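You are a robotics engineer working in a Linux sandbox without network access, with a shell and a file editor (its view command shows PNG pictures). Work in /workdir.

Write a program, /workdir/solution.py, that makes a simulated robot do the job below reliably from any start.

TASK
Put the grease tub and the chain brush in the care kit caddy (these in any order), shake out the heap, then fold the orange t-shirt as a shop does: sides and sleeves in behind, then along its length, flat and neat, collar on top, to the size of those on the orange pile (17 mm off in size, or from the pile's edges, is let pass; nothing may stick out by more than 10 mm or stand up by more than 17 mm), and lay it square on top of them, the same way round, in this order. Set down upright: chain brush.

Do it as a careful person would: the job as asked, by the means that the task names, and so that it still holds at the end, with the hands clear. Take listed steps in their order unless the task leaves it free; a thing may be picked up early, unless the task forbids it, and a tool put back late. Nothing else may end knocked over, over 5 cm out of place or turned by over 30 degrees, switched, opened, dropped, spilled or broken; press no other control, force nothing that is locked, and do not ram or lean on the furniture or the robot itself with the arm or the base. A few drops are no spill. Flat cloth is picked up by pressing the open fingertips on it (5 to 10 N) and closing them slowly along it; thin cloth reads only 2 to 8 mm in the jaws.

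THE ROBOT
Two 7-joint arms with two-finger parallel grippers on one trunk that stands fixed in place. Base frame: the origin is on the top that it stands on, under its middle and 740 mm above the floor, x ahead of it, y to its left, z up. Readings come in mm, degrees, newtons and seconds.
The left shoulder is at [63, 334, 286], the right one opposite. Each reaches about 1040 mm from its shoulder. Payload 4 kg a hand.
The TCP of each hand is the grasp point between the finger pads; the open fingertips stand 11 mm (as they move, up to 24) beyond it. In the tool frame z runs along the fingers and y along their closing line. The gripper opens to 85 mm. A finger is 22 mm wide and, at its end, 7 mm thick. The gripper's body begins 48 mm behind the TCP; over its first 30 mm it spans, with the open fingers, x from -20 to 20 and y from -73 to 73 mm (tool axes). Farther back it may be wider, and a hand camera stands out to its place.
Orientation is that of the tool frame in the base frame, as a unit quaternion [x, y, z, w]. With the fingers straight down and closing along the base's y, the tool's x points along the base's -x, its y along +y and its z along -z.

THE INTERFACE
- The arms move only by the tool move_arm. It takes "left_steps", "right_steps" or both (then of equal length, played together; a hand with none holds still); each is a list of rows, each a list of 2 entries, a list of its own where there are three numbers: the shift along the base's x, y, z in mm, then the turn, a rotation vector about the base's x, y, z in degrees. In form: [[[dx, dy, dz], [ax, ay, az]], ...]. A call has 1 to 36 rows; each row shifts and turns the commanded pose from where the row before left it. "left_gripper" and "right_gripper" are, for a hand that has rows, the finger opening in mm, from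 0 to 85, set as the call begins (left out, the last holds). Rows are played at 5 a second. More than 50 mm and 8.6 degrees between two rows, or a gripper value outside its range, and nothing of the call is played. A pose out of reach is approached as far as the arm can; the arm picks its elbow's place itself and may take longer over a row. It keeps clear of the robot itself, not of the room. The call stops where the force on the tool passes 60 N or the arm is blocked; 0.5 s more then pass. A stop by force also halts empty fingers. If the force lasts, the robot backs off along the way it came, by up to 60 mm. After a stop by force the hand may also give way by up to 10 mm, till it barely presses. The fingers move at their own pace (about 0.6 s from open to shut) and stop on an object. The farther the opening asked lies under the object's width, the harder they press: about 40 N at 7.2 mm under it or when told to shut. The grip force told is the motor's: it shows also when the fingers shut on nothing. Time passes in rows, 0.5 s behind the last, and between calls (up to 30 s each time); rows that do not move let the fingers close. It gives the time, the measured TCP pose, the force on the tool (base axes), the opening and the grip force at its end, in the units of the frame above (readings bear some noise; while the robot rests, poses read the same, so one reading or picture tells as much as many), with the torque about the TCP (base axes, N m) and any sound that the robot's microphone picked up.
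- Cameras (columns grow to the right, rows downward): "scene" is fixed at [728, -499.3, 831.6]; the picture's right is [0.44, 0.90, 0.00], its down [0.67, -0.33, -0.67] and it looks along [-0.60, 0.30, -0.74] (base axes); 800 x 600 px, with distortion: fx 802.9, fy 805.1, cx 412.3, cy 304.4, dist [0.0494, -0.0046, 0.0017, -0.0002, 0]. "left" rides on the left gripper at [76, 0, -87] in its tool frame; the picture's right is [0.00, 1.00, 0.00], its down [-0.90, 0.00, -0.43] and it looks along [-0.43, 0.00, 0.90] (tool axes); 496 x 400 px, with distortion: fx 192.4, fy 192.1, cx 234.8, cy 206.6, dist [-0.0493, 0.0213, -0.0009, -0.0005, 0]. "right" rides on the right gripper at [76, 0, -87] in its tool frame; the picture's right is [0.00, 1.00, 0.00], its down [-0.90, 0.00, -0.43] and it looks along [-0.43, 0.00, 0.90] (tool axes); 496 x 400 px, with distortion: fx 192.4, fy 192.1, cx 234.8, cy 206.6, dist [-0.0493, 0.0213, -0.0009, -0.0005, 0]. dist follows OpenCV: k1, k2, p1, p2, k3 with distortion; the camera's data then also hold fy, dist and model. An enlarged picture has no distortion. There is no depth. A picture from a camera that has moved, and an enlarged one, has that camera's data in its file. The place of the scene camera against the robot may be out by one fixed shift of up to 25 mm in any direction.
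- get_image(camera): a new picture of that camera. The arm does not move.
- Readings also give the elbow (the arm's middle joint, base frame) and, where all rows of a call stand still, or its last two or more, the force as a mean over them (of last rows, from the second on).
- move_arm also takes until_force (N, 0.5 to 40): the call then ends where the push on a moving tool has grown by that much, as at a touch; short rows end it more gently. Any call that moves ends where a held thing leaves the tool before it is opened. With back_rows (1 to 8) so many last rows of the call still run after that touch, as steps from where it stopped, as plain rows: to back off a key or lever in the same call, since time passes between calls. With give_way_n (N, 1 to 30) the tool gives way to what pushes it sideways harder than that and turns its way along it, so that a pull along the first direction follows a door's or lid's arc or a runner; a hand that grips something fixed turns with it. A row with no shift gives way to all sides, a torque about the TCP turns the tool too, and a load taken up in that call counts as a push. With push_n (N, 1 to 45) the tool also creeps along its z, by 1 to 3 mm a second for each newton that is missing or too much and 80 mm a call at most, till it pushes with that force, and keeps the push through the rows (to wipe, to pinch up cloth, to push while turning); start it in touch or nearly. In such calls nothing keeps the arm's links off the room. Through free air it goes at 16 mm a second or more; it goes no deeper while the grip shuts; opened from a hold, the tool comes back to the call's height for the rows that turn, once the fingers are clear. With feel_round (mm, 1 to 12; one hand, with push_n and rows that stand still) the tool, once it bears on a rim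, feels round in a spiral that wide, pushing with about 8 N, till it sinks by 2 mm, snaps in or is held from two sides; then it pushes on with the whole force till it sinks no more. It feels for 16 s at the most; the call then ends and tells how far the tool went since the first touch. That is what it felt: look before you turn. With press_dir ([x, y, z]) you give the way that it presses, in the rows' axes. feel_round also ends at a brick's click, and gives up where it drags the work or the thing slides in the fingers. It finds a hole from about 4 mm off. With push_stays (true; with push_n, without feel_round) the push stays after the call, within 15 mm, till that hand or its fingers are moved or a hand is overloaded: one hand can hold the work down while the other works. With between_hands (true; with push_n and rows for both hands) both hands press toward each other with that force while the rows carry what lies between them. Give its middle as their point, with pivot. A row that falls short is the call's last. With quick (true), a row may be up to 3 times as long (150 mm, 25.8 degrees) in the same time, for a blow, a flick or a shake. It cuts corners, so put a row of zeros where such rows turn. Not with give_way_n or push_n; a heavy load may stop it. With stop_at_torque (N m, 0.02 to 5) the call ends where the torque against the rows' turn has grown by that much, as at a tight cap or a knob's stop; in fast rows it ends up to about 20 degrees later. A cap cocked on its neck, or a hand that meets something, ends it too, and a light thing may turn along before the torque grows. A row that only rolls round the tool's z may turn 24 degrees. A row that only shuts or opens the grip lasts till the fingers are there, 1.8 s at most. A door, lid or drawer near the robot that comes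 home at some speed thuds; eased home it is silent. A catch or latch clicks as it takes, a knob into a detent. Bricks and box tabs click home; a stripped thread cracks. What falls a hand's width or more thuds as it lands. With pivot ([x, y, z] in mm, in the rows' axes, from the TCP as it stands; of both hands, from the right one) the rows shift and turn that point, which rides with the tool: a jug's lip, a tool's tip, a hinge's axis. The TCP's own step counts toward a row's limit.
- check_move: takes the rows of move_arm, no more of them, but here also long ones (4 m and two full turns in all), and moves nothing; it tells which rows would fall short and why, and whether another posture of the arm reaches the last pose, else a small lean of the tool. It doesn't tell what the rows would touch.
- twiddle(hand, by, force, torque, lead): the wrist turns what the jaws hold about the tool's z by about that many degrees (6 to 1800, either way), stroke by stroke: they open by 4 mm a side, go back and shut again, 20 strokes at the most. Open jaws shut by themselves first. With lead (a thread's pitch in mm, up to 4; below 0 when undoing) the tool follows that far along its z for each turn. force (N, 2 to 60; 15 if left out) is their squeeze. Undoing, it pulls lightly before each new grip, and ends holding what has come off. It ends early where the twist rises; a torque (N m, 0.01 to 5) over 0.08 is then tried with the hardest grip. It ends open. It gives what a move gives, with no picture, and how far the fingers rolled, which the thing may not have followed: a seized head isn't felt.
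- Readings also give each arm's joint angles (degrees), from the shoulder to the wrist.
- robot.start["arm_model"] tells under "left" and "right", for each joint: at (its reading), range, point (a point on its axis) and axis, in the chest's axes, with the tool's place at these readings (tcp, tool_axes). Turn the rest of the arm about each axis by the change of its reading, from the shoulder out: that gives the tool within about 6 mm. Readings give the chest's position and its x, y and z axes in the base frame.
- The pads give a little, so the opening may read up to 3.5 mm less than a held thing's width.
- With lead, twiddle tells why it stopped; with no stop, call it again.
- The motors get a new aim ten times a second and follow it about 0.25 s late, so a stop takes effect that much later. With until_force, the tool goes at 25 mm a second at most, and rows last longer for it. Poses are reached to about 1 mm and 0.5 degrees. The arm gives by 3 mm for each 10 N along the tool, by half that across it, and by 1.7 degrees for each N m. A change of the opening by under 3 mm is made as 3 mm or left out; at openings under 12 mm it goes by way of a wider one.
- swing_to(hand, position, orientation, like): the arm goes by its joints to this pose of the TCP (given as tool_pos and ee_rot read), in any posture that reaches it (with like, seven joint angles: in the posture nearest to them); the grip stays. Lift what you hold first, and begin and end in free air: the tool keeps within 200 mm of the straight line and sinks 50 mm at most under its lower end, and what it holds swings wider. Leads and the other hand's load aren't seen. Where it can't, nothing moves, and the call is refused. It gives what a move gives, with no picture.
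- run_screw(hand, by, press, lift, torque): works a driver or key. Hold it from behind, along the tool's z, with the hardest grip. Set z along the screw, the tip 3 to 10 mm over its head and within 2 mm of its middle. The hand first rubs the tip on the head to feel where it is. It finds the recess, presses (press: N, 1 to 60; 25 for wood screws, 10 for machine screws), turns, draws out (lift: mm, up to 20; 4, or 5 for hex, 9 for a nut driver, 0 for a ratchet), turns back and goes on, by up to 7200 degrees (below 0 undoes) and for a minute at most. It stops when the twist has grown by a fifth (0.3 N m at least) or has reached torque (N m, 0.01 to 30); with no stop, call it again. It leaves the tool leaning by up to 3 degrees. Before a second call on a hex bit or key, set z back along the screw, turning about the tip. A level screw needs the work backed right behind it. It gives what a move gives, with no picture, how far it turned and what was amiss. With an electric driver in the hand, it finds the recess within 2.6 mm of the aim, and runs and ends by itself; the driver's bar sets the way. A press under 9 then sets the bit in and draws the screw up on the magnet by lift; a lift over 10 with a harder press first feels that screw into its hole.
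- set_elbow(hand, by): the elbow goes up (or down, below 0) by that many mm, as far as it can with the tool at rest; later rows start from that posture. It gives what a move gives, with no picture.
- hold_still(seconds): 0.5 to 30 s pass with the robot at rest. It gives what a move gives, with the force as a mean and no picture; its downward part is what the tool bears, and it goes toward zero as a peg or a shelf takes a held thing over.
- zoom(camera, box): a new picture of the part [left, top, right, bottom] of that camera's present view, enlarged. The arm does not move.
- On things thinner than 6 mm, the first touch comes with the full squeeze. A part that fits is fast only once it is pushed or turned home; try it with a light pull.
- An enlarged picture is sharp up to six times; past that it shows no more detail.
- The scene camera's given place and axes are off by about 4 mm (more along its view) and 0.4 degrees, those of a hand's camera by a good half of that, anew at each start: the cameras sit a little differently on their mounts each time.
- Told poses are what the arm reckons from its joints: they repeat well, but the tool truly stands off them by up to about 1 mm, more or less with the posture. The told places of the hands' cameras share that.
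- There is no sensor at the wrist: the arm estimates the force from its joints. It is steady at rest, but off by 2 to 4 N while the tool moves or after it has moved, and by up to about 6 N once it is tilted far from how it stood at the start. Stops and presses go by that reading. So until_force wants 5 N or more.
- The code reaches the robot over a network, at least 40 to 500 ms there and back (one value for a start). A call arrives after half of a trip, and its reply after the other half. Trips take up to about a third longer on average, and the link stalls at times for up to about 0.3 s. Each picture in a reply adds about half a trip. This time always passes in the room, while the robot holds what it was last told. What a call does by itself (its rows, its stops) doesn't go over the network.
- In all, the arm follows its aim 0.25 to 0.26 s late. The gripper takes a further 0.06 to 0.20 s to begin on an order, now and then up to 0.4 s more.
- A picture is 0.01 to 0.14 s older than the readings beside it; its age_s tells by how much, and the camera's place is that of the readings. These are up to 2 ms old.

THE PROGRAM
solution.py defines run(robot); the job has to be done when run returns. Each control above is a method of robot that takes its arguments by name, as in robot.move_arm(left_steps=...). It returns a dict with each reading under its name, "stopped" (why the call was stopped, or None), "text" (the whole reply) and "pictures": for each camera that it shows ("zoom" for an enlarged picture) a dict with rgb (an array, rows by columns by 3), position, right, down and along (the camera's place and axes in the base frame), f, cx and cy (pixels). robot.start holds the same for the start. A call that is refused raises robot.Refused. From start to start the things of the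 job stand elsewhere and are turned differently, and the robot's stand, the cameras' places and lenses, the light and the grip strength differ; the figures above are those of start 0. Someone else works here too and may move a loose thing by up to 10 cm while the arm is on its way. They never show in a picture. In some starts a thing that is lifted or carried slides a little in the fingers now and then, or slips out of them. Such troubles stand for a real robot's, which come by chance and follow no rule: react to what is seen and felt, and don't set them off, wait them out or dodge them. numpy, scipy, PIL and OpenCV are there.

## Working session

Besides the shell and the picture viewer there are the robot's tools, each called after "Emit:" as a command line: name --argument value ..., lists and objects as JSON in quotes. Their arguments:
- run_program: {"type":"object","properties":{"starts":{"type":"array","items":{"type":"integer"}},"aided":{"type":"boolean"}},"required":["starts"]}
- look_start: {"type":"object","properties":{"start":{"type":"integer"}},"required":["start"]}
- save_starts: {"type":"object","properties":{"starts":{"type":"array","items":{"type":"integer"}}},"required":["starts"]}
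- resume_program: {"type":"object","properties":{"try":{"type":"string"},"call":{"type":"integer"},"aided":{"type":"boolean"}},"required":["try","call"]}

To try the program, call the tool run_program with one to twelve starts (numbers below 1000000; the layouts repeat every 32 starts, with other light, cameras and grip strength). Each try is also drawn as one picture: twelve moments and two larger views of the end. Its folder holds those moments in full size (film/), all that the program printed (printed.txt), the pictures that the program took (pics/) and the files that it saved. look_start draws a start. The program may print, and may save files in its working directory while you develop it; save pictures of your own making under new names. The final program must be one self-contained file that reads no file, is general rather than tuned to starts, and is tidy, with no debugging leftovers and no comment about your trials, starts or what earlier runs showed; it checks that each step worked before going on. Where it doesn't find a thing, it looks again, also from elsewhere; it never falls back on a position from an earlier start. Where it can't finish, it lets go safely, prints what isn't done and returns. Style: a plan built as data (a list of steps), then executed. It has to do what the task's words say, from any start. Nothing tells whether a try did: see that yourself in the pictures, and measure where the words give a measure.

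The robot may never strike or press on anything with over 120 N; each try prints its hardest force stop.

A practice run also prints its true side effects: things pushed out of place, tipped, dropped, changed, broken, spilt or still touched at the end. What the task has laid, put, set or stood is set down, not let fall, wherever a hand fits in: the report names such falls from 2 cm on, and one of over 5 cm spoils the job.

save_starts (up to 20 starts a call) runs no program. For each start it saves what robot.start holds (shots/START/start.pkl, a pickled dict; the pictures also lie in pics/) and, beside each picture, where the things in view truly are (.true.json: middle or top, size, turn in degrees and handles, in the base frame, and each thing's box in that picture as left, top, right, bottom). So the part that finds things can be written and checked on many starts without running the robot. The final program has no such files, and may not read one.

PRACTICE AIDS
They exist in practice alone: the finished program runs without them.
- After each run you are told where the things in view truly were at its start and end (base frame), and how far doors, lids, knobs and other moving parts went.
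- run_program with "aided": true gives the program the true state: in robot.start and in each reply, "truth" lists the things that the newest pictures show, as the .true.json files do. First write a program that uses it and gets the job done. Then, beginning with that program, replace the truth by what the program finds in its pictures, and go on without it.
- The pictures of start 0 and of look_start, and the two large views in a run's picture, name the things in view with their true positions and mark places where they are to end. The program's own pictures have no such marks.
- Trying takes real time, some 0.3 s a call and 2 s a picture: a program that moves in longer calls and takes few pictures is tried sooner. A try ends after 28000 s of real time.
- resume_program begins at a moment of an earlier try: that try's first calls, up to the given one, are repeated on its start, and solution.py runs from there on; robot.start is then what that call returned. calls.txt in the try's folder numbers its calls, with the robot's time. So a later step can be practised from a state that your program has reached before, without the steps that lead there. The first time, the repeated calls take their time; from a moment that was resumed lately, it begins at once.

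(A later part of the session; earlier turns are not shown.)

```bash
cd /workdir && ls && cat build.sh && wc -l src/*.py && cat ex32.py
```

```text
adv.py
big.py
build.sh
cal.py
col.py
dev.py
e60.py
e62.py
edit.py
elb.py
ex.py
ex10.py
ex11.py
ex12.py
ex13.py
ex14.py
ex15.py
ex16.py
ex17.py
ex18.py
ex19.py
ex2.py
ex20.py
ex21.py
ex22.py
ex23.py
ex24.py
ex25.py
ex26.py
ex27.py
ex28.py
ex3.py
ex30.py
ex31.py
ex31r.py
ex32.py
ex4.py
ex5.py
ex6.py
ex7.py
ex8.py
ex9.py
exB_old.py
ex_open.py
ex_unfold.py
exc.py
exlib.py
fake.py
fakeB.py
fin.py
fin2.py
fits.py
fits2.py
fr.py
frs.py
gaps.py
gate.py
geo.py
go.sh
hang.py
hm.py
hm2.py
ik.py
jumps.py
lays.pkl
lays.py
lf.py
lf2.py
lib.py
lib0.py
log.txt
look.sh
mkstate.py
mont.py
old_h_fold.py
old_i_pile_A.py
old_i_pile_H.py
own.py
pics
pics.py
piles.pkl
piles.py
piles2.py
piles_true.py
pilev.py
pin.py
pk.py
pk2.py
plus.py
pm.py
pmiss.py
post.py
pp.py
replay.py
runs
shots
show.py
sn.py
solution.py
src
src_054
src_055
src_056
src_057
src_059
src_060
src_061
st.py
stages.py
start0
states_.py
t1.py
t2.py
t3.py
t4.py
t5.py
t6.py
t7.py
t8.py
t9.py
tb.py
tips.py
tops.py
tr.py
two.sh
v
zs.py
#!/bin/bash
cd /workdir; cat src/[a-y]_*.py src/z_dev.py "$@" > solution.py; python3 -c "import ast;ast.parse(open('solution.py').read())"; date
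   256 src/a_geometry.py
   274 src/b_arms.py
   141 src/c_vision.py
   125 src/d_handling.py
    64 src/e_shirt.py
   301 src/f_kit.py
   171 src/g_spread.py
   180 src/h_fold.py
   249 src/i_pile.py
    84 src/y_plan.py
    94 src/z_dev.py
  1939 total


def dev_topple(job):
    arms = job.arms; b = job.places[BRUSH["name"]]; side = DEV["topple"]
    yaw = in_range("right", b.origin, b.angle)
    yaw = nearest_yaw("right", b.origin, b.angle, 90)
    start, end = b.place(side * 27, 0), b.place(-side * 12, 0)
    arms.travel({"right": [*start, 110, yaw]}, grip=0)
    z = 30 + TRAY_FLOOR * in_tray(job, b)
    arms.go({"right": [np.array([*start, z, yaw, 0, 0])]}, step=12, until_force=8)
    arms.go({"right": [np.array([*end, z, yaw, 0, 0])]}, step=40)
    arms.go({"right": [np.array([*end, 110, yaw, 0, 0])]})
    look_over_kit(job)


_run = run
def run(robot):
    v = dev_variant(robot, 6); DEV["repinch"] = v % 3 == 0; DEV["topple"] = {1: 1, 4: -1, 5: 1}.get(v, 0); log("variant", v)
    if DEV["topple"]:
        PLAN.insert([s[0] for s in PLAN].index("leave the chain brush upright"), ("topple", dev_topple, (), KIT))
    _run(robot)
```

```bash
cd /workdir && cat src/d_handling.py && cat src/g_spread.py
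```

```text
# ---------------------------------------------------------------------------------------------
# Looking at cloth and taking hold of it
# ---------------------------------------------------------------------------------------------
CAMERA_OUT, CAMERA_UP = 76.0, 111.0


def nearest_yaw(hand, xy, direction, near, turns=(0, 180)):
    """The yaw along a line that lies nearest to another one and within the wrist's range."""
    outward = heading(np.asarray(xy[:2]) - FOOT[hand])
    return min((in_range(hand, xy, direction + turn) for turn in turns),
               key=lambda yaw: abs(yaw - near) + 1000 * (abs(yaw - outward) > 155))


def viewpoint(centre, height, yaw):
    """The stop at which a hand's camera stands over a place."""
    return [*(np.asarray(centre, float) + (0.08 * height - CAMERA_OUT) * toward(yaw)), height - CAMERA_UP, yaw]


def close_view(arms, camera, low, high, z):
    """An enlarged picture of a part of the bench."""
    corners = [[u, v, z] for u in (low[0], high[0]) for v in (low[1], high[1])]
    return arms.look(camera, arms.look(camera).box_round(corners))


def close_look(arms, camera, low, high, z=2.0):
    return close_view(arms, camera, low, high, z).plan(low, high, z)


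def find_cloth(arms, hand, viewpoints, area, z):
    """The middle of the orange cloth in a part of the bench, sought from one viewpoint after the other."""
    for stop in viewpoints:
        arms.travel({hand: stop}, grip=40)
        arms.untwist(hand)
        plan = arms.look(hand).plan(*area, z, 2)
        with contextlib.suppress(Trouble):
            return plan.grid[cloth_mask(plan)].mean(0)
    raise Trouble("no orange cloth is in view")


def reach_down(arms, spots, opening):
    """Sets open fingertips on the cloth. A spot is [u, v, yaw]."""
    paths = arms.plan({hand: [[u, v, 55, yaw], [u, v, 0, yaw]] for hand, (u, v, yaw) in spots.items()},
                      opening, cant=0)
    for hand, path in paths.items():
        last = moved(path[-1], up=11 * abs(np.sin(np.radians(path[-1][4:] @ toward(path[-1][3])))) - 0.5)
        paths[hand] = [*path[:-2], moved(last, up=50), moved(last, up=12), last]
    if "left" in paths:
        arms.spare_wall(paths["left"])
    arms.go(paths, grip=opening, step=[STEP] * (len(paths[hand]) - 1) + [7])


def lean_aside(arms, hand, stop):
    """Leans a hand that holds on, so that the other one can come upright to a stop."""
    poses, neighbour = with_leans(arms.aim[hand]), arm_balls(other(hand), np.array([*stop, 0, 0]), 40, 0)[0][0]
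    arms.go({hand: poses[np.argmin(arms.strain(hand, poses, 0, arms.swivel(hand) - SWIVEL_PLAY, neighbour))]})


def take_edges(arms, spots, inward, opening=32, least=0.6, from_outside=False):
    """Pinches the cloth's edge and lifts it a little; a hand that has missed it tries again, farther in.
    With from_outside, the inner fingers stay where they are while the hands shut."""
    missing = list(spots)
    for depth in (0, 6, 13):
        reach_down(arms, {hand: (*(spots[hand][:2] + depth * inward[hand]), spots[hand][2]) for hand in missing}, opening)
        if from_outside:
            for gap in (*np.arange(opening - 10, 10, -9.5), 0):
                arms.go({hand: moved(arms.aim[hand], 5 * inward[hand]) for hand in missing}, grip=gap)
        else:
            arms.grip(missing, 0)
        with contextlib.suppress(Slip):
            arms.go({hand: [moved(arms.aim[hand], up=10)] for hand in missing}, step=5)
        missing = [hand for hand in spots if not holds_cloth(arms, hand) or arms.gap(hand) < least and not depth]
        if not missing:
            return
        log("pinch missed", missing) #DEV
        arms.grip(missing, opening)
    raise Trouble("the cloth's edge could not be pinched")


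def holds_cloth(arms, hand):
    return 0.6 < arms.gap(hand) < 20


def check_hold(arms, hands):
    if not all(holds_cloth(arms, hand) for hand in hands):
        raise Slip("the cloth has slipped from the fingers")


def stroke_out(arms, direction, length, levels):
    """Lets go, and strokes down the edge that stood between the fingers."""
    arms.grip(levels, 24)
    ends = {hand: moved(grazing(arms.aim[hand], 24), length * direction, level) for hand, level in levels.items()}
    arms.go({hand: [moved(end, -0.8 * length * direction), end] for hand, end in ends.items()}, step=12)


def tug(arms, edge, outward, by, level, near_yaw):
    """The left hand pinches an edge of the folded shirt and draws it outward."""
    spot = edge - 9 * outward
    yaw = nearest_yaw("left", spot, heading(outward) + 90, near_yaw)
    arms.travel({"left": [*spot, level + 65, yaw]}, grip=38)
    low = arms.plan({"left": [[*spot, level, yaw]]}, 38, cant=0)["left"][-1]
    arms.go({"left": [moved(low, up=60), moved(grazing(low, 38), up=level)]}, step=13)
    for gap in (28, 18, 0):
        arms.go({"left": moved(arms.aim["left"], -5 * outward)}, grip=gap)
    with contextlib.suppress(Slip):
        arms.go({"left": [moved(arms.aim["left"], up=8), moved(arms.aim["left"], by * outward, 8)]}, step=6)
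    arms.grip(["left"], 26)
    arms.go({"left": [moved(arms.aim["left"], 14 * outward, 4), moved(arms.aim["left"], 14 * outward, 65)]}, step=12)


def shake(arms, across):
    """Both hands flick the hanging cloth to and fro."""
    swings = [(-50, 0), (50, -50)] * 2 + [(0, 0), (0, 0)]
    arms.go({hand: [moved(arms.aim[hand], out * across, up) for out, up in swings] for hand in HANDS}, step=149, quick=True)


def pair(centre, angle, width, z, yaws):
    """Stops for both hands, side by side: angle is the direction from the left one to the right one."""
    return {hand: [*(np.asarray(centre) + side * width / 2 * toward(angle)), z, yaw]
            for hand, side, yaw in zip(HANDS, (-1, 1), yaws)}


def in_turn(*pairs):
    return {hand: [stops[hand] for stops in pairs] for hand in HANDS}


# ---------------------------------------------------------------------------------------------
# From the heap to the flat shirt
# ---------------------------------------------------------------------------------------------
CLOTH_AREA = ((-90.0, -130.0), (520.0, WALL))
HEAP_VIEWS = ((240, 200), (130, 230), (340, 150))
LAY_ANGLE, HEM_SPAN = -17.0, 292.0


def check_camera(job):
    """Looks at the heap twice from one place, with the left hand turned half round: what differs is its camera's error."""
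    arms = job.arms
    heap = find_cloth(arms, "left", [viewpoint(place, 460, -90) for place in HEAP_VIEWS], CLOTH_AREA, 20)
    centre, seen = np.clip(heap, [120, 150], [290, 250]), []
    for yaw in (-100, 80):
        arms.travel({"left": [*(centre - CAMERA_OUT * toward(yaw)), 420 - CAMERA_UP, yaw]})
        seen.append(warm_hue(close_look(arms, "left", centre - 140, centre + 140, 10).rgb)[1])
    match = cv2.matchTemplate(seen[0], seen[1][20:-20, 20:-20], cv2.TM_CCOEFF_NORMED)
    _, score, _, peak = cv2.minMaxLoc(match)
    log("camera error", Frame((20, 20), -100).own(peak).round(1) / 2, round(score, 3)) #DEV
    if score > 0.9:
        arms.camera_error["left"] += Frame((20, 20), -100).own(peak) / 2


def make_room(job):
    """Takes the left hand out of the right one's way."""
    job.arms.travel({"left": [[200, 300, 356, -90], [-50, 180, 306, -60]]}, grip=40)
    job.arms.untwist("left")


def free_length(job):
    """How far along the wall the bench is clear of the care kit."""
    return min([centre[0] for centre, height in job.bottles if height > 50] + [job.caddy.origin[0] - CADDY_SIZE[0] / 2 - 20])


def find_heap(job):
    """A close look at the heap, from above."""
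    arms = job.arms
    arms.things = kit_rods(job)
    centre = find_cloth(arms, "right", [viewpoint(np.add(place, (90, -60)), 487, 90) for place in HEAP_VIEWS], CLOTH_AREA, 20)
    arms.travel({"right": viewpoint(centre + [-20, 30], 360, 100)})
    plan = close_look(arms, "right", centre - 180, centre + 180)
    return plan, cloth_mask(plan)


def open_heap(job):
    """Lifts the heap by a sleeve and by a fold, and draws it out so that the other sleeve lies free."""
    arms = job.arms
    plan, mask = find_heap(job)
    centre = plan.grid[mask].mean(0)
    tip, tip_out = cloth_tip(plan, mask, toward(113), 3)
    fold, fold_out = cloth_tip(plan, mask, toward(heading(tip - centre) + 80))
    dev_draw("heap", plan, mask, [tip, fold]) #DEV
    tip, fold = tip - 11 * tip_out, fold - 15 * fold_out
    left_yaw = nearest_yaw("left", fold, heading(fold_out), 0)
    right_yaw = nearest_yaw("right", tip, heading(tip_out), 90)
    arms.travel({"right": [*tip, 100, right_yaw]})
    arms.untwist("right", 6)
    take_edges(arms, {"right": (*tip, right_yaw)}, {"right": 0.4 * tip_out}, 34, 1.3)
    lean_aside(arms, "right", [*fold, 0, left_yaw])
    arms.travel({"left": [*fold, 150, left_yaw]})
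    take_edges(arms, {"left": (*fold, left_yaw)}, {"left": -fold_out}, 40)
    arms.travel({"left": [[*(fold + 10 * fold_out), 76, left_yaw], [max(centre[0] - 150, 20), 250, 236, 0], [60, 260, 476, 0], [60, 120, 476, 0]],
                 "right": [[*(tip + [10, -10]), 86, right_yaw], [centre[0] + 110, 290, 236, 45], [390, 260, 476, 0], [390, 120, 476, 0]]})
    arms.travel({"left": [[60, 150, 416, 0], [60, 380, 176, 0], [70, 385, 21, 0]],
                 "right": [[390, 150, 416, 0], [390, 380, 176, 0], [380, 380, 116, 0]]}, step=40)
    check_hold(arms, HANDS)
    arms.grip(["left"], 40)


def shake_by_sleeves(job):
    """Takes the other sleeve as well, shakes the shirt and lays it down with its hem to the wall."""
    arms = job.arms
    arms.travel({"left": [moved(arms.aim["left"][:4], (-5, -10), 105), viewpoint((140, 150), 330, -60)]})
    plan = close_look(arms, "left", (0, 20), (330, 330))
    mask = cloth_mask(plan)
    tip, out = cloth_tip(plan, mask, (-0.2, -1), 1)
    dev_draw("apex", plan, mask, [tip, tip - 15 * out]) #DEV
    spot = tip - 14 * out
    yaw = nearest_yaw("left", spot, heading(out), 60)
    arms.travel({"left": [*spot, 150, yaw]})
    take_edges(arms, {"left": (*spot, yaw)}, {"left": -out}, 40, 2.0)
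    arms.travel({"left": [[*spot, 146, yaw], [-30, 290, 406, 0]], "right": [[400, 350, 226, 0], [440, 290, 406, 0]]})
    shake(arms, toward(90))
    way = [(355, 376), (350, 345), (290, 300), (180, 186)]
    arms.travel({"left": [[-30, v, z, 0] for v, z in way] + [[-10, 195, 15, 0]],
                 "right": [[440, v, z, 0] for v, z in way] + [[min(free_length(job), 410), 205, 15, 0]]}, step=40)
    check_hold(arms, HANDS)
    arms.grip(HANDS, 40)


def take_hem(arms, plan, mask, outward, rightward):
    """Pinches the corners of the hem, given the way it faces and the way from the left hand to the right one."""
    corners = {hand: cloth_tip(plan, mask, outward + 0.6 * side * rightward, 1)[0] for hand, side in zip(HANDS, (-1, 1))}
    dev_draw("hem", plan, mask, list(corners.values())) #DEV
    log("hem span", norm(corners["right"] - corners["left"])) #DEV
    along = unit(corners["right"] - corners["left"])
    spots = {hand: (*(corners[hand] + side * 12 * along - outward), heading(along) + turn)
             for hand, side, turn in (("left", 1, 0), ("right", -1, 180))}
    arms.travel({hand: [u, v, 130, yaw] for hand, (u, v, yaw) in spots.items()})
    arms.untwist("right")
    take_edges(arms, spots, {hand: -outward for hand in HANDS}, least=1.3)


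def by_hem(centre, z, turn=LAY_ANGLE - 90, width=HEM_SPAN):
    """Stops for both hands as they hold the hem."""
    return pair(centre, turn, width, z, (turn, turn + 180))


def shake_by_hem(job):
    """Takes the hem's corners, shakes the shirt out and turns it to hang across the bench."""
    arms = job.arms
    arms.travel({"left": [moved(arms.aim["left"][:4], up=120), viewpoint((200, 320), 380, -90)],
                 "right": [moved(arms.aim["right"][:4], up=140), [440, 150, 200, 100]]})
    plan = close_look(arms, "left", (-30, 200), (450, WALL))
    take_hem(arms, plan, cloth_mask(plan), toward(90), toward(0))
    middle = min(190, free_length(job) - 215)
    arms.travel(in_turn(by_hem((middle, 340), 150, 0, HEM_SPAN - 7), by_hem((middle, 300), 480, 0)))
    shake(arms, toward(90))
    check_hold(arms, HANDS)
    arms.travel(in_turn(by_hem((200, 230), 480, -20), by_hem((200, 230), 480, -40), by_hem((200, 220), 480, -60),
                        by_hem((215, 210), 480, -80), by_hem((250, 190), 480, -95)))


def lay_face_down(job):
    """Lays the hanging shirt along the bench, collar first, and once more if it is found to lie elsewhere."""
    arms = job.arms
    line = Frame((np.interp(free_length(job), [353, 403, 503], [-42, -15, 60]), 243), LAY_ANGLE)
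    way = [by_hem(line.place(x, y), z) for x, y, z in ((0, 300, 360), (15, 140, 225), (10, 30, 80), (0, -12, 6))]
    planned = Frame(line.place(13, 405), LAY_ANGLE + 1.5)
    for last_pass in (False, False, True):
        arms.travel(by_hem(line.place(0, 350), 470))
        arms.travel(in_turn(by_hem(line.place(0, 410), 450), by_hem(line.place(0, 410), 425)), step=15)
        arms.travel(in_turn(*way), step=45)
        check_hold(arms, HANDS)
        stroke_out(arms, -line.along, 18, {hand: 7 for hand in HANDS})
        arms.go({hand: moved(arms.aim[hand], up=30) for hand in HANDS}, step=10)
        job.shirt = planned
        locate_shirt(job)
        off = norm(job.shirt.place(0, [0, -BODY_LENGTH]) - planned.place(0, [0, -BODY_LENGTH]))
        log("off", off.round()) #DEV
        if DEV.pop("relay", 0): off += 50 #DEV
        if last_pass or np.all(off < [45, 30]):
            return
        take_hem(arms, *job.sight, -job.shirt.along, -job.shirt.across)
        arms.travel(in_turn(*way[-2::-1]), step=35)


def locate_shirt(job):
    plan, mask = survey(job)
    drift = plan.grid[mask].mean(0) - job.shirt.place(0, -208)
    log("drift", drift.round()) #DEV
    job.shirt, misfit = fit_spread(plan, mask, Frame(job.shirt.origin + drift * (norm(drift) > 30), job.shirt.angle))
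    log("frame", job.shirt.origin.round(), round(job.shirt.angle, 1), "misfit", np.percentile(np.abs(misfit), [50, 80, 95]).round(1)) #DEV
    if np.percentile(np.abs(misfit), 80) > 25 or mask.sum() < 110000:
        raise Spoilt("the shirt does not lie spread out")
    if np.sum(mask & ~orange(plan.rgb)) > 900:
        raise Spoilt("the shirt lies face up")


def survey(job, y=-220, height=520, z=6.0):
    """Takes both hands away from the shirt and looks at it from above."""
    arms = job.arms
    arms.travel({"left": [moved(arms.aim["left"][:4], up=100), viewpoint(job.shirt.place(0, y) - [0, 25], height, -90)],
                 "right": [moved(arms.aim["right"][:4], up=130), [450, -40, 260, 20]]})
    for hand in HANDS:
        arms.untwist(hand, 25)
    plan = close_look(arms, "left", np.add(CLOTH_AREA[0], [-60, 0]), CLOTH_AREA[1], z)
    job.sight = plan, cloth_mask(plan)
    return job.sight
```

```bash
cd /workdir && cat src/b_arms.py && sed -n 1,256p src/a_geometry.py
```

```text
# ---------------------------------------------------------------------------------------------
# Motion. A stop is [u, v, z, yaw]; the lean that keeps the arm clear is worked out here.
# ---------------------------------------------------------------------------------------------
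LEANS = np.array([[0.0, 0.0]] + [tilt * toward(a) for tilt in (4, 8, 13, 18, 24, 30, 37, 45, 54)
                                 for a in np.arange(0, 360, 15 if tilt > 10 else 30)])
MARGINS = {"joints": 24, "wall": 11, "bench": 14, "post": 15, "itself": 24, "things": 12, "other arm": 20}
RIGHT_SWIVELS = (-16.0, -32.0, -48.0, -64.0)
STEP, TURN, SWIVEL_PLAY, LEFT_PLAY = 46.0, 8.4, 8.0, 13.0


def with_leans(stop):
    return np.column_stack([np.tile(stop[:4], (len(LEANS), 1)), LEANS])


class Arms:
    """Moves both hands and keeps the newest readings."""

    def __init__(self, robot):
        self.robot = robot
        self.reading = dict(robot.start)
        self.chain = {hand: Chain(hand, robot.start["arm_model"][hand]) for hand in HANDS}
        self.things = np.zeros((0, 7))
        self.camera_error = {"left": np.zeros(2), "right": np.zeros(2)}
        self.aim, self.opening = {}, {hand: self.gap(hand) for hand in HANDS}
        for hand in HANDS:
            q = self.measured(hand)
            expected = heading(q[:2] - FOOT[hand]) + self.joints(hand)[6] * (-1 if hand == "left" else 1)
            q[3] = expected + wrap(q[3] - expected)
            self.aim[hand] = q

    def measured(self, hand):
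        q = pose_from_reading(self.reading[hand + "_tool_pos"], self.reading[hand + "_ee_rot"])
        if hand in self.aim:
            q[3] = self.aim[hand][3] + wrap(q[3] - self.aim[hand][3])
        return q

    def joints(self, hand):
        return np.array(self.reading[hand + "_joint angles"], float)

    def swivel(self, hand):
        return self.chain[hand].swivel(self.joints(hand))

    def gap(self, hand):
        return self.reading[hand + "_finger_gap"]

    def force(self, hand):
        return BENCH.T @ self.reading[hand + "_force"]

    def plan(self, stops, opening=None, cant=None, spacing=2 * STEP, steered=False):
        """Poses through the stops, with the least lean that keeps both arms clear. cant is the lean along the
        closing line that the last pose should have. In a steered plan, each pose ends with its elbow's swivel."""
        count = max(len(places) for places in stops.values())
        paths = {hand: [self.aim[hand][:4]] for hand in HANDS}
        for i in range(count):
            goals = {hand: stops[hand][min(i, len(stops[hand]) - 1)] if hand in stops else paths[hand][0] for hand in HANDS}
            moves = [np.array(goals[hand], float) - paths[hand][-1] for hand in HANDS]
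            parts = int(np.ceil(max(max(norm(d[:3]) / spacing, abs(d[3]) / (3.8 * TURN), 1) for d in moves)))
            for hand in HANDS:
                paths[hand] += list(np.linspace(paths[hand][-1], goals[hand], parts + 1)[1:])
        count = len(paths["left"]) - 1
        poses = {hand: np.column_stack([paths[hand][1:], np.tile(self.aim[hand][4:] * (hand not in stops), (count, 1))])
                 for hand in HANDS}
        swivel = {hand: np.full(count, self.swivel(hand)) for hand in HANDS}
        width = {hand: max(self.gap(hand), (opening or 0) * (hand in stops)) for hand in HANDS}
        for _ in range(2):
            for hand in sorted(stops, reverse=steered):
                neighbour = arm_balls(other(hand), poses[other(hand)], width[other(hand)], swivel[other(hand)])[0]
                free = steered and hand == "right"
                choices = np.tile(RIGHT_SWIVELS, (count, 1)) if free else swivel[hand][:, None]
                poses[hand], swivel[hand] = self.lean_along(hand, poses[hand], width[hand], choices, neighbour, cant)
                if not free:
                    swivel[hand] = np.clip(self.drift(hand, poses[hand]), *(np.array([-1, 1]) * (LEFT_PLAY if steered else 180)))
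        return {hand: np.column_stack([poses[hand], swivel[hand]]) if steered else poses[hand] for hand in stops}

    def drift(self, hand, poses):
        """The swivel that the elbow will take by itself at each pose of a path."""
        chain = self.chain[hand]
        return np.array([chain.swivel(angles) for angles in chain.follow(self.joints(hand), self.aim[hand], poses)])

    def strain(self, hand, poses, opening, swivel, neighbour):
        """What speaks against each of some poses: its lean, and all that it comes too near to."""
        room = clearances(hand, poses, opening, swivel, self.things, neighbour)
        lack = np.array([np.maximum(1 - room[name] / margin, 0) for name, margin in MARGINS.items()])
        return 0.5 * norm(poses[:, 4:]) + np.sum(15 * lack + 70 * lack ** 2, 0)

    def other_arm(self, hand):
        hand = other(hand)
        return arm_balls(hand, self.aim[hand], self.gap(hand), self.swivel(hand))[0][0]

    def lean_along(self, hand, poses, opening, swivels, neighbour, cant):
        """The cheapest sequence of leans along a path, and of the swivels that are open to each pose."""
        def effort(lean, swivel):
            return 0.4 * lean + 0.02 * lean ** 2 + 0.15 * np.abs(swivel)

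        option, leans = np.divmod(np.arange(swivels.shape[1] * len(LEANS)), len(LEANS))
        leans, angles = LEANS[leans], swivels[0, option]
        change = effort(norm(leans[:, None] - leans), angles[:, None] - angles).astype(np.float32)
        total, choices = effort(norm(leans - self.aim[hand][4:]), angles - self.swivel(hand)), []
        plays = (-SWIVEL_PLAY, SWIVEL_PLAY) if swivels.shape[1] > 1 else (0,)
        for i, q in enumerate(poses):
            states = np.column_stack([np.tile(q[:4], (len(leans), 1)), leans])
            cost = np.mean([self.strain(hand, states, opening, swivels[i, option] + play, neighbour[i]) for play in plays], 0)
            if cant is not None and i == len(poses) - 1:
                cost += 3 * np.abs(leans @ left_of(toward(q[3])) - cant) + 0.5 * norm(leans)
            if i:
                ways = total.astype(np.float32) + change
                choices.append(np.argmin(ways, 1))
                total = np.min(ways, 1)
            total = total + cost
        picked = [np.argmin(total)]
        for choice in reversed(choices):
            picked.append(choice[picked[-1]])
        picked = picked[::-1]
        return np.column_stack([poses[:, :4], leans[picked]]), swivels[np.arange(len(poses)), option[picked]]

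    def sound_part(self, paths):
        """How many poses of the paths can be followed before an elbow has strayed too far."""
        count = len(next(iter(paths.values())))
        for hand, poses in paths.items():
            swivel = self.drift(hand, poses)
            room = [clearances(hand, poses, 0, angle, self.things, self.other_arm(hand)) for angle in (swivel, 0)]
            strays = np.abs(swivel) > 35
            for name in ("wall", "post"):
                strays |= room[0][name] < np.minimum(room[1][name] - 7, 14)
            count = min([count, *np.nonzero(strays)[0]])
        return count

    def travel(self, stops, step=STEP, grip=None):
        """Takes one hand or both through their stops, and sets the elbows right where they stray."""
        stops = {hand: np.atleast_2d(np.array(places, float)) for hand, places in stops.items()}
        if "left" in stops and self.swivel("left") > 14 and self.aim["left"][2] < 60:
            self.set_elbow("left", 0)
        paths = self.plan(stops, grip, spacing=2 * step)
        count = self.sound_part(paths)
        while count < len(next(iter(paths.values()))):
            if count:
                self.go({hand: path[:count] for hand, path in paths.items()}, step=step, grip=grip)
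            for hand in paths:
                self.untwist(hand, 3)
            paths = self.plan({hand: path[count:, :4] for hand, path in paths.items()}, grip, spacing=2.1 * step)
            count = max(self.sound_part(paths), 1)
        self.go(paths, step=step, grip=grip)

    def steer(self, stops, step=STEP, spacing=45, cant=None, graze=False, tries=3):
        """Takes the hands through their stops, with the right elbow set so that its arm bends round what is in the way.
        With graze, the stops give the height of the lower fingertip."""
        paths = self.plan(stops, cant=cant, spacing=spacing, steered=True)
        if graze:
            paths = {hand: np.array([moved(grazing(q, self.gap(hand)), up=q[2]) for q in path]) for hand, path in paths.items()}
        while len(next(iter(paths.values()))):
            count = 36
            for hand, path in paths.items():
                wanted, play = (path[:, 6], SWIVEL_PLAY + 3) if hand == "right" else (np.zeros(len(path)), LEFT_PLAY)
                if np.any(np.abs(self.drift(hand, path[:2, :6]) - wanted[:2]) > play):
                    self.set_elbow(hand, wanted[:2].mean())
                strays = np.abs(self.drift(hand, path[:, :6]) - wanted) > play
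                count = max(min([count, *np.nonzero(strays)[0]]), 1)
            try:
                self.go({hand: path[:count, :6] for hand, path in paths.items()}, step=step)
            except OutOfReach:
                if tries == 1:
                    raise
                reached = np.argmin(norm(paths["right"][:count, :3] - self.aim["right"][:3]))
                rest = {hand: path[min(reached + 1, len(path) - 1):, :4] for hand, path in paths.items()}
                return self.steer(rest, step, spacing / 2, cant, tries=tries - 1)
            paths = {hand: path[count:] for hand, path in paths.items()}

    def set_elbow(self, hand, swivel):
        """Raises or lowers an elbow to a swivel, with the tool at rest."""
        chain = self.chain[hand]
        now, then = (chain.place(joints)[2][3, 2] for joints in (self.joints(hand), chain.posture(self.aim[hand], swivel)))
        joints = self.joints(hand) #DEV
        reply = self.robot.set_elbow(hand=hand, by=float(then - now + 5 * np.sign(then - now)))
        self.reading.update(reply)
        DEV["calls"] = DEV.get("calls", 0) + 1; log("#%d elbow" % DEV["calls"], hand, "by %.0f" % (then - now), "sw %.0f -> %.0f want %.0f" % (chain.swivel(joints), chain.swivel(self.joints(hand)), swivel), self.joints(hand).round(), self.reading["time_s"], np.round(self.measured(hand) - self.aim[hand], 1), reply["stopped"] or "", [l for l in reply["text"].split("\n") if not l.startswith(("left_", "right_", "time_s", "chest", "left joints", "right joints"))]) #DEV
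        if reply["stopped"]:
            raise Trouble(reply["stopped"])

    def cut(self, paths, step):
        """Cuts the hands' paths into poses that lie one row apart."""
        poses = {hand: [self.aim[hand].copy()] for hand in paths}
        for hand in paths:
            if self.aim[hand][2] > 30 and not 0.5 < self.gap(hand) < 15:
                poses[hand][0][:3] += np.clip(self.measured(hand)[:3] - self.aim[hand][:3], -1.5, 1.5)
        for i in range(max(len(path) for path in paths.values())):
            goals = {hand: path[min(i, len(path) - 1)] for hand, path in paths.items()}
            length = step[i] if np.ndim(step) else step
            moves = [(poses[hand][-1], goals[hand]) for hand in paths]
            count = max(max(norm(end[:3] - start[:3]) / length, turn_between(start, end) / TURN, 1) for start, end in moves)
            for hand in paths:
                poses[hand] += list(np.linspace(poses[hand][-1], goals[hand], int(np.ceil(count - 0.01)) + 1)[1:])
        return {hand: np.array(chain) for hand, chain in poses.items()}

    def go(self, paths, step=STEP, grip=None, **options):
        """Takes the hands through their poses together. Tells whether a touch ended the move."""
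        chains = self.cut({hand: np.atleast_2d(path) for hand, path in paths.items()}, step)
        count = len(next(iter(chains.values()))) - 1
        for first in range(0, count, 36):
            call = dict(options)
            for hand, chain in chains.items():
                part = chain[first:first + 37]
                axes = tool_axes(part)
                shifts = np.diff(part[:, :3] - TCP_TO_TIP * axes[:, :, 2], axis=0) @ BENCH.T
                turns = Rotation.from_matrix(BENCH @ axes[1:] @ np.swapaxes(BENCH @ axes[:-1], 1, 2))
                call[hand + "_steps"] = np.stack([shifts, turns.as_rotvec(degrees=True)], 1).tolist()
                if grip is not None:
                    call[hand + "_gripper"] = self.opening[hand] = float(grip)
                self.aim[hand] = part[-1].copy()
            before = {h: self.joints(h) for h in HANDS} #DEV
            reply = self.robot.move_arm(**call)
            self.reading.update(reply)
            trace_move(self, chains, first, reply, before, options) #DEV
            short = "out of reach" in reply["text"] and any(
                norm(self.measured(hand)[:3] - self.aim[hand][:3]) > 8 for hand in chains)
            if reply["stopped"] or short or "push_n" in options:
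                for hand in chains:
                    self.aim[hand] = self.measured(hand)
                    self.aim[hand][2] -= 0.3 * max(self.force(hand)[2], 0)
            if reply["stopped"] and "as much as was asked" in reply["stopped"]:
                return True
            if reply["stopped"] and "left the tool" in reply["stopped"] and all(self.gap(hand) > 20 for hand in chains):
                rest = {hand: chain[np.argmin(norm(chain[:, :3] - self.aim[hand][:3])) + 1:] for hand, chain in chains.items()}
                return self.go({hand: [*part, chains[hand][-1]] for hand, part in rest.items()}, **options)
            if reply["stopped"] and "left the tool" in reply["stopped"]:
                raise Slip("the load has slipped from the fingers")
            if reply["stopped"]:
                raise Trouble(reply["stopped"])
            if short:
                raise OutOfReach("a pose was out of reach")
        return False

    def grip(self, hands, opening, rows=2, **options):
        self.go({hand: [self.aim[hand]] * rows for hand in hands}, grip=opening, **options)

    def swing(self, hand, q, swivel=0.0):
        """Moves an arm by its joints to a pose in free air, and sets its elbow."""
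        axes = BENCH @ tool_axes(q)
        joints = self.joints(hand) #DEV
        reply = self.robot.swing_to(hand=hand, position=(BENCH @ q[:3] - TCP_TO_TIP * axes[:, 2]).tolist(),
                                    orientation=Rotation.from_matrix(axes).as_quat().tolist(),
                                    like=np.clip(self.chain[hand].posture(q, swivel), -175, 175).tolist())
        self.reading.update(reply)
        self.aim[hand] = np.array(q, float)
        DEV["calls"] = DEV.get("calls", 0) + 1; log("#%d swing" % DEV["calls"], hand, joints.round(), self.joints(hand).round(), self.reading["time_s"], np.round(self.measured(hand) - q, 1), reply["stopped"] or "", "gap", self.gap(hand)) #DEV
        self.aim[hand] = self.measured(hand)
        if reply["stopped"]:
            raise Trouble(reply["stopped"])

    def untwist(self, hand, limit=15, swivel=0.0):
        """Brings an elbow that has strayed back to its swivel, if the arm can do so where it is."""
        if abs(self.swivel(hand) - swivel) > limit or abs(self.joints(hand)[2]) > 2 * limit:
            with contextlib.suppress(self.robot.Refused):
                self.swing(hand, self.aim[hand], swivel)

    def spare_wall(self, poses):
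        """Swings the left elbow away from the wall if a path would bring it near."""
        chain = self.chain["left"]
        elbows = [chain.place(joints)[2][3] for joints in chain.follow(self.joints("left"), self.aim["left"], poses)]
        excess = np.max(elbows, 0)[1] + ELBOW_WIDTH + 12 - WALL
        if excess > 0:
            self.untwist("left", 0, self.swivel("left") - 4 - excess / 4)

    def look(self, camera, box=None):
        if box is None:
            reply = self.robot.get_image(camera=camera)
        else:
            reply = self.robot.zoom(camera=camera, box=[int(round(side)) for side in box])
        trace_picture(self, camera, box, reply) #DEV
        view = View(reply["pictures"][camera if box is None else "zoom"])
        if camera in HANDS:
            view.eye[:2] -= Frame((0, 0), self.aim[camera][3]).place(*self.camera_error[camera])
        return view
import contextlib

import cv2
import numpy as np
from scipy import ndimage
from scipy.optimize import least_squares
from scipy.spatial.transform import Rotation

# ---------------------------------------------------------------------------------------------
# Geometry. Work is done in the bench frame: u along the wall, v toward the wall, z up (mm).
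# A hand's pose is [u, v, z, yaw, lean u, lean v]: the place of its shut fingertips, the direction
# of its camera's side, and the tilt (degrees) toward which its fingers point.
# ---------------------------------------------------------------------------------------------
BENCH = Rotation.from_euler("z", -45, degrees=True).as_matrix()
WALL, ELBOW_WIDTH = 450.0, 78.0
HANDS = ("left", "right")
FOOT = {"left": (BENCH.T @ [60, 330, 0])[:2], "right": (BENCH.T @ [60, -330, 0])[:2]}
SHOULDER_Z, UPPER_ARM, FOREARM, WRIST_TO_TIP, TCP_TO_TIP = 286.0, 421.0, 314.0, 334.0, 24.0
POST = np.array([[0, 0, 0, 0, 0, 35, 48], [-78, -78, 118, 44, 44, 102, 30], [-6, -6, 120, -150, -150, 940, 20]], float)
BEHIND_POST = np.array([[-6 + k / 2, -6 - k, 120, -150 + k / 2, -150 - k, 940, 20] for k in (50, 100, 150, 200, 250)])


class Trouble(Exception):
    """A step did not go as planned."""


class Slip(Trouble):
    """A hand has lost what it held."""


class Spoilt(Trouble):
    """The shirt lies so that it has to be shaken out anew."""


class OutOfReach(Trouble):
    """An arm has fallen short of a pose."""


def other(hand):
    return "right" if hand == "left" else "left"


def norm(a):
    return np.linalg.norm(a, axis=-1)


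def unit(a):
    a = np.asarray(a, float)
    return a / np.maximum(norm(a), 1e-9)[..., None]


def heading(d):
    return np.degrees(np.arctan2(d[1], d[0]))


def toward(angle):
    return np.array([np.cos(np.radians(angle)), np.sin(np.radians(angle))])


def left_of(d):
    return np.array([-d[1], d[0]])


def wrap(angle):
    return (angle + 180) % 360 - 180


def moved(q, by=(0, 0), up=0.0):
    shifted = np.array(q, float)
    shifted[:3] += [by[0], by[1], up]
    return shifted


def tool_axes(q):
    """The tool's axes (as columns) in the bench frame, for one pose or many."""
    q = np.asarray(q, float)
    zero = np.zeros_like(q[..., 0])
    tilt = Rotation.from_rotvec(np.stack([q[..., 5], -q[..., 4], zero], -1), degrees=True)
    turn = Rotation.from_rotvec(np.stack([zero, zero, q[..., 3]], -1), degrees=True)
    return (tilt * turn).as_matrix() * [1, -1, -1]


def turn_between(start, end):
    """How far the tool would turn from one pose to another, at its fastest rate on the way."""
    axes = Rotation.from_matrix(tool_axes(np.linspace(start, end, 9)))
    return 8 * np.degrees((axes[1:] * axes[:-1].inv()).magnitude().max())


def grazing(q, opening):
    """The pose at the height at which the lower fingertip just meets the bench."""
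    x, y, z = np.abs(tool_axes(q[:6])[2])
    return moved(q, up=11 * x + (opening / 2 + 7) * y - 13 * (opening / 85) ** 2 * z - q[2])


def pose_from_reading(position, quaternion):
    axes = BENCH.T @ Rotation.from_quat(quaternion).as_matrix()
    lean = unit(axes[:2, 2]) * np.degrees(np.arccos(np.clip(-axes[2, 2], -1, 1)))
    upright = Rotation.from_rotvec([-lean[1], lean[0], 0], degrees=True).as_matrix() @ axes
    return np.array([*(BENCH.T @ position + TCP_TO_TIP * axes[:, 2]), heading(upright[:, 0]), *lean])


def in_range(hand, xy, yaw):
    """The same direction, counted so that the wrist's end stop is not crossed."""
    outward = heading(np.asarray(xy[:2]) - FOOT[hand])
    return outward + wrap(yaw - outward)


def upright_rod(xy, height, radius):
    """An obstacle, given like all others by two ends and a radius."""
    return [xy[0], xy[1], 0, xy[0], xy[1], max(height - 0.6 * radius, 1), radius]


class Chain:
    """An arm's joints: tells how the elbow will swing while the tool follows a path."""

    def __init__(self, hand, model):
        chest = np.array([0, 0, SHOULDER_Z])
        self.hand = hand
        self.zero = np.array(model["at"])
        self.points = (np.array(model["point"]) + chest) @ BENCH
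        self.axes = unit(model["axis"]) @ BENCH
        self.tool = BENCH.T @ np.array(model["tool_axes"]).T
        self.tip = (np.array(model["tcp"]) + chest) @ BENCH + TCP_TO_TIP * self.tool[:, 2]

    def place(self, joints):
        turns = Rotation.from_rotvec(self.axes * (joints - self.zero)[:, None], degrees=True).as_matrix()
        turned, shift, points, axes = np.eye(3), np.zeros(3), [], []
        for point, axis, turn in zip(self.points, self.axes, turns):
            points.append(turned @ point + shift)
            axes.append(turned @ axis)
            shift = shift + turned @ (point - turn @ point)
            turned = turned @ turn
        return turned @ self.tip + shift, turned @ self.tool, np.array(points), np.array(axes)

    def swivel(self, joints):
        """The elbow's angle from upright, about the line from the shoulder to the wrist."""
        points = self.place(joints)[2]
        line, elbow = unit(points[5] - points[1]), points[3] - points[1]
        upward = unit([0, 0, 1] - line * line[2])
        return heading([elbow @ upward, elbow @ np.cross(upward, line)])

    def jacobian(self, joints):
        tip, _, points, axes = self.place(joints)
        return np.vstack([np.cross(axes, tip - points).T / 1000, axes.T])

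    def nearer(self, joints, q, free=1.0):
        """Joint angles that bring the tool nearer to a pose, with the least change."""
        tip, tool = self.place(joints)[:2]
        jacobian = self.jacobian(joints) * free
        error = [*(q[:3] - tip) / 1000, *Rotation.from_matrix(tool_axes(q) @ tool.T).as_rotvec()]
        change = np.degrees(jacobian.T @ np.linalg.solve(jacobian @ jacobian.T + 1e-5 * np.eye(6), error))
        return joints + change / max(np.abs(change).max() / 25, 1)

    def follow(self, joints, start, poses):
        """The joint angles at each pose of a path."""
        result = []
        for before, after in zip([start, *poses], poses):
            for q in np.linspace(before, after, 4)[1:]:
                joints = self.nearer(joints, q)
            result.append(joints)
        return np.array(result)

    def posture(self, q, swivel=0.0):
        """The joint angles for a pose, with the elbow so many degrees to the side of the arm's line."""
        wrist = q[:3] - WRIST_TO_TIP * tool_axes(q)[:, 2] - [*FOOT[self.hand], SHOULDER_Z]
        span, outward, sense = norm(wrist), heading(wrist), -1 if self.hand == "left" else 1
        bend = np.degrees(np.arccos(np.clip((span ** 2 - UPPER_ARM ** 2 - FOREARM ** 2) / (2 * UPPER_ARM * FOREARM), -1, 1)))
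        lift = np.degrees(np.arccos(wrist[2] / span)) - heading([UPPER_ARM, 0] + FOREARM * toward(bend))
        turn = sense * (outward - 45)
        reached = np.clip(turn, -165, 165)
        joints = np.array([reached, lift, reached - turn, bend, 0, 180 - lift - bend, sense * (q[3] - outward)])
        for _ in range(8):
            joints = self.nearer(joints, q, np.arange(7) != 2)
        for _ in range(40):
            lack = swivel - self.swivel(joints)
            if abs(lack) < 0.6:
                break
            idle = np.linalg.svd(self.jacobian(joints))[2][-1]
            rate = self.swivel(joints + idle) - self.swivel(joints)
            joints = self.nearer(joints + np.clip(lack / rate, -8, 8) * idle, q)
        return self.nearer(joints, q)


def hand_balls(opening):
    """Balls [x, y, z, radius] that cover a hand, in tool axes from its fingertips."""
    half = opening / 2
    balls = [[x, side * y, z, radius] for side in (1, -1) for x, y, z, radius in
             ((6, half + 3, -6, 6), (-6, half + 3, -6, 6), (0, half + 3, -24, 12), (0, half + 10, -46, 17))]
    balls += [[0, side * (0.3 * half + 40), -86, 21] for side in (1, -1)]
    balls += [[0, 0, -99, 40], [0, 0, -144, 45], [0, 0, -199, 45], [0, 0, -264, 45], [0, 0, -334, 58],
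              [76, 0, -121, 20], [65, 28, -194, 24], [65, -28, -194, 24], [-52, 0, -134, 24]]
    return np.array(balls, float)


def arm_balls(hand, q, opening, swivel):
    """Balls [poses, balls, 4] that cover hand and arm, and the room that the joints have left."""
    q = np.atleast_2d(q)
    axes, own = tool_axes(q), hand_balls(opening)
    centres = q[:, None, :3] + np.einsum("nij,bj->nbi", axes, own[:, :3])
    shoulder = np.array([*FOOT[hand], SHOULDER_Z])
    wrist = q[:, :3] - WRIST_TO_TIP * axes[:, :, 2]
    span, line = norm(wrist - shoulder), unit(wrist - shoulder)
    along = np.clip((UPPER_ARM ** 2 - FOREARM ** 2 + span ** 2) / (2 * span), 0, UPPER_ARM)
    upward = unit([0, 0, 1] - line * line[:, 2:])
    swivel = np.radians(np.reshape(swivel, (-1, 1)))
    outward = np.cos(swivel) * upward + np.sin(swivel) * np.cross(upward, line)
    elbow = shoulder + line * along[:, None] + outward * np.sqrt(UPPER_ARM ** 2 - along ** 2)[:, None]
    share = np.array([0.25, 0.5, 0.75, 1.0])[None, :, None]
    forearm = wrist[:, None] + share * (elbow - wrist)[:, None]
    upper = shoulder + (share - 0.25) * (elbow - shoulder)[:, None]
    centres = np.concatenate([centres, forearm, upper], 1)
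    radii = np.broadcast_to(np.concatenate([own[:, 3], [45, 45, 48, 64, 66, 50, 50, 52]])[:, None], (*centres.shape[:2], 1))
    forward = np.einsum("ni,nij->jn", unit(wrist - elbow), axes)
    bend = np.degrees(np.arccos(np.clip(forward[2], -1, 1)))
    offset = wrist[:, :2] - FOOT[hand]
    twist = q[:, 3] - heading(offset.T)
    twist = np.abs(twist + wrap(heading(forward) - twist))
    slack = np.min([span - 238, 732 - span, norm(offset) - 130, 3 * (117 - bend), 3 * (175 - twist)], 0)
    return np.concatenate([centres, radii], 2), slack


def gap_to_rods(balls, rods):
    gap = np.full(len(balls), np.inf)
    for rod in rods:
        offset, along = balls[..., :3] - rod[:3], rod[3:6] - rod[:3]
        nearest = np.clip(offset @ along / (along @ along), 0, 1)[..., None] * along
        gap = np.minimum(gap, (norm(offset - nearest) - balls[..., 3]).min(1) - rod[6])
    return gap


def gap_between(balls, others):
    a, b = balls[..., :3], others[..., :3]
    squares = np.sum(a * a, -1)[..., None] + np.sum(b * b, -1)[..., None, :] - 2 * a @ np.swapaxes(b, -1, -2)
    return (np.sqrt(np.maximum(squares, 0)) - balls[..., 3:] - others[..., None, :, 3]).min((-1, -2))


def clearances(hand, q, opening, swivel, things, other_arm):
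    """How far each pose keeps the arm from its limits and from all that it could touch."""
    balls, slack = arm_balls(hand, q, opening, swivel)
    gripper = balls[:, :len(hand_balls(opening))]
    column = np.array([upright_rod(FOOT[hand], 290, 50)])
    return {"joints": slack,
            "wall": WALL - np.maximum((balls[..., 1] + balls[..., 3]).max(1), balls[:, -5, 1] + ELBOW_WIDTH),
            "bench": (gripper[:, 8:, 2] - gripper[:, 8:, 3]).min(1),
            "post": gap_to_rods(balls, [*POST, *BEHIND_POST]),
            "itself": np.minimum(gap_to_rods(gripper, column), gap_between(gripper, balls[:, -4:])),
            "things": gap_to_rods(gripper, things),
            "other arm": gap_between(balls, other_arm) - 8}


def block_rods(centre, angle, size, height):
    """Rods that fill a flat block whose length points along the angle."""
    along, radius = toward(angle), height / 2
    ends = [centre + side * (size[1] / 2 - 0.6 * radius) * along for side in (1, -1)]
    offsets = np.linspace(-1, 1, 5) * (size[0] / 2 - 0.6 * radius)
    return [[*(ends[0] + k * left_of(along)), radius, *(ends[1] + k * left_of(along)), radius, radius + 3] for k in offsets]
```

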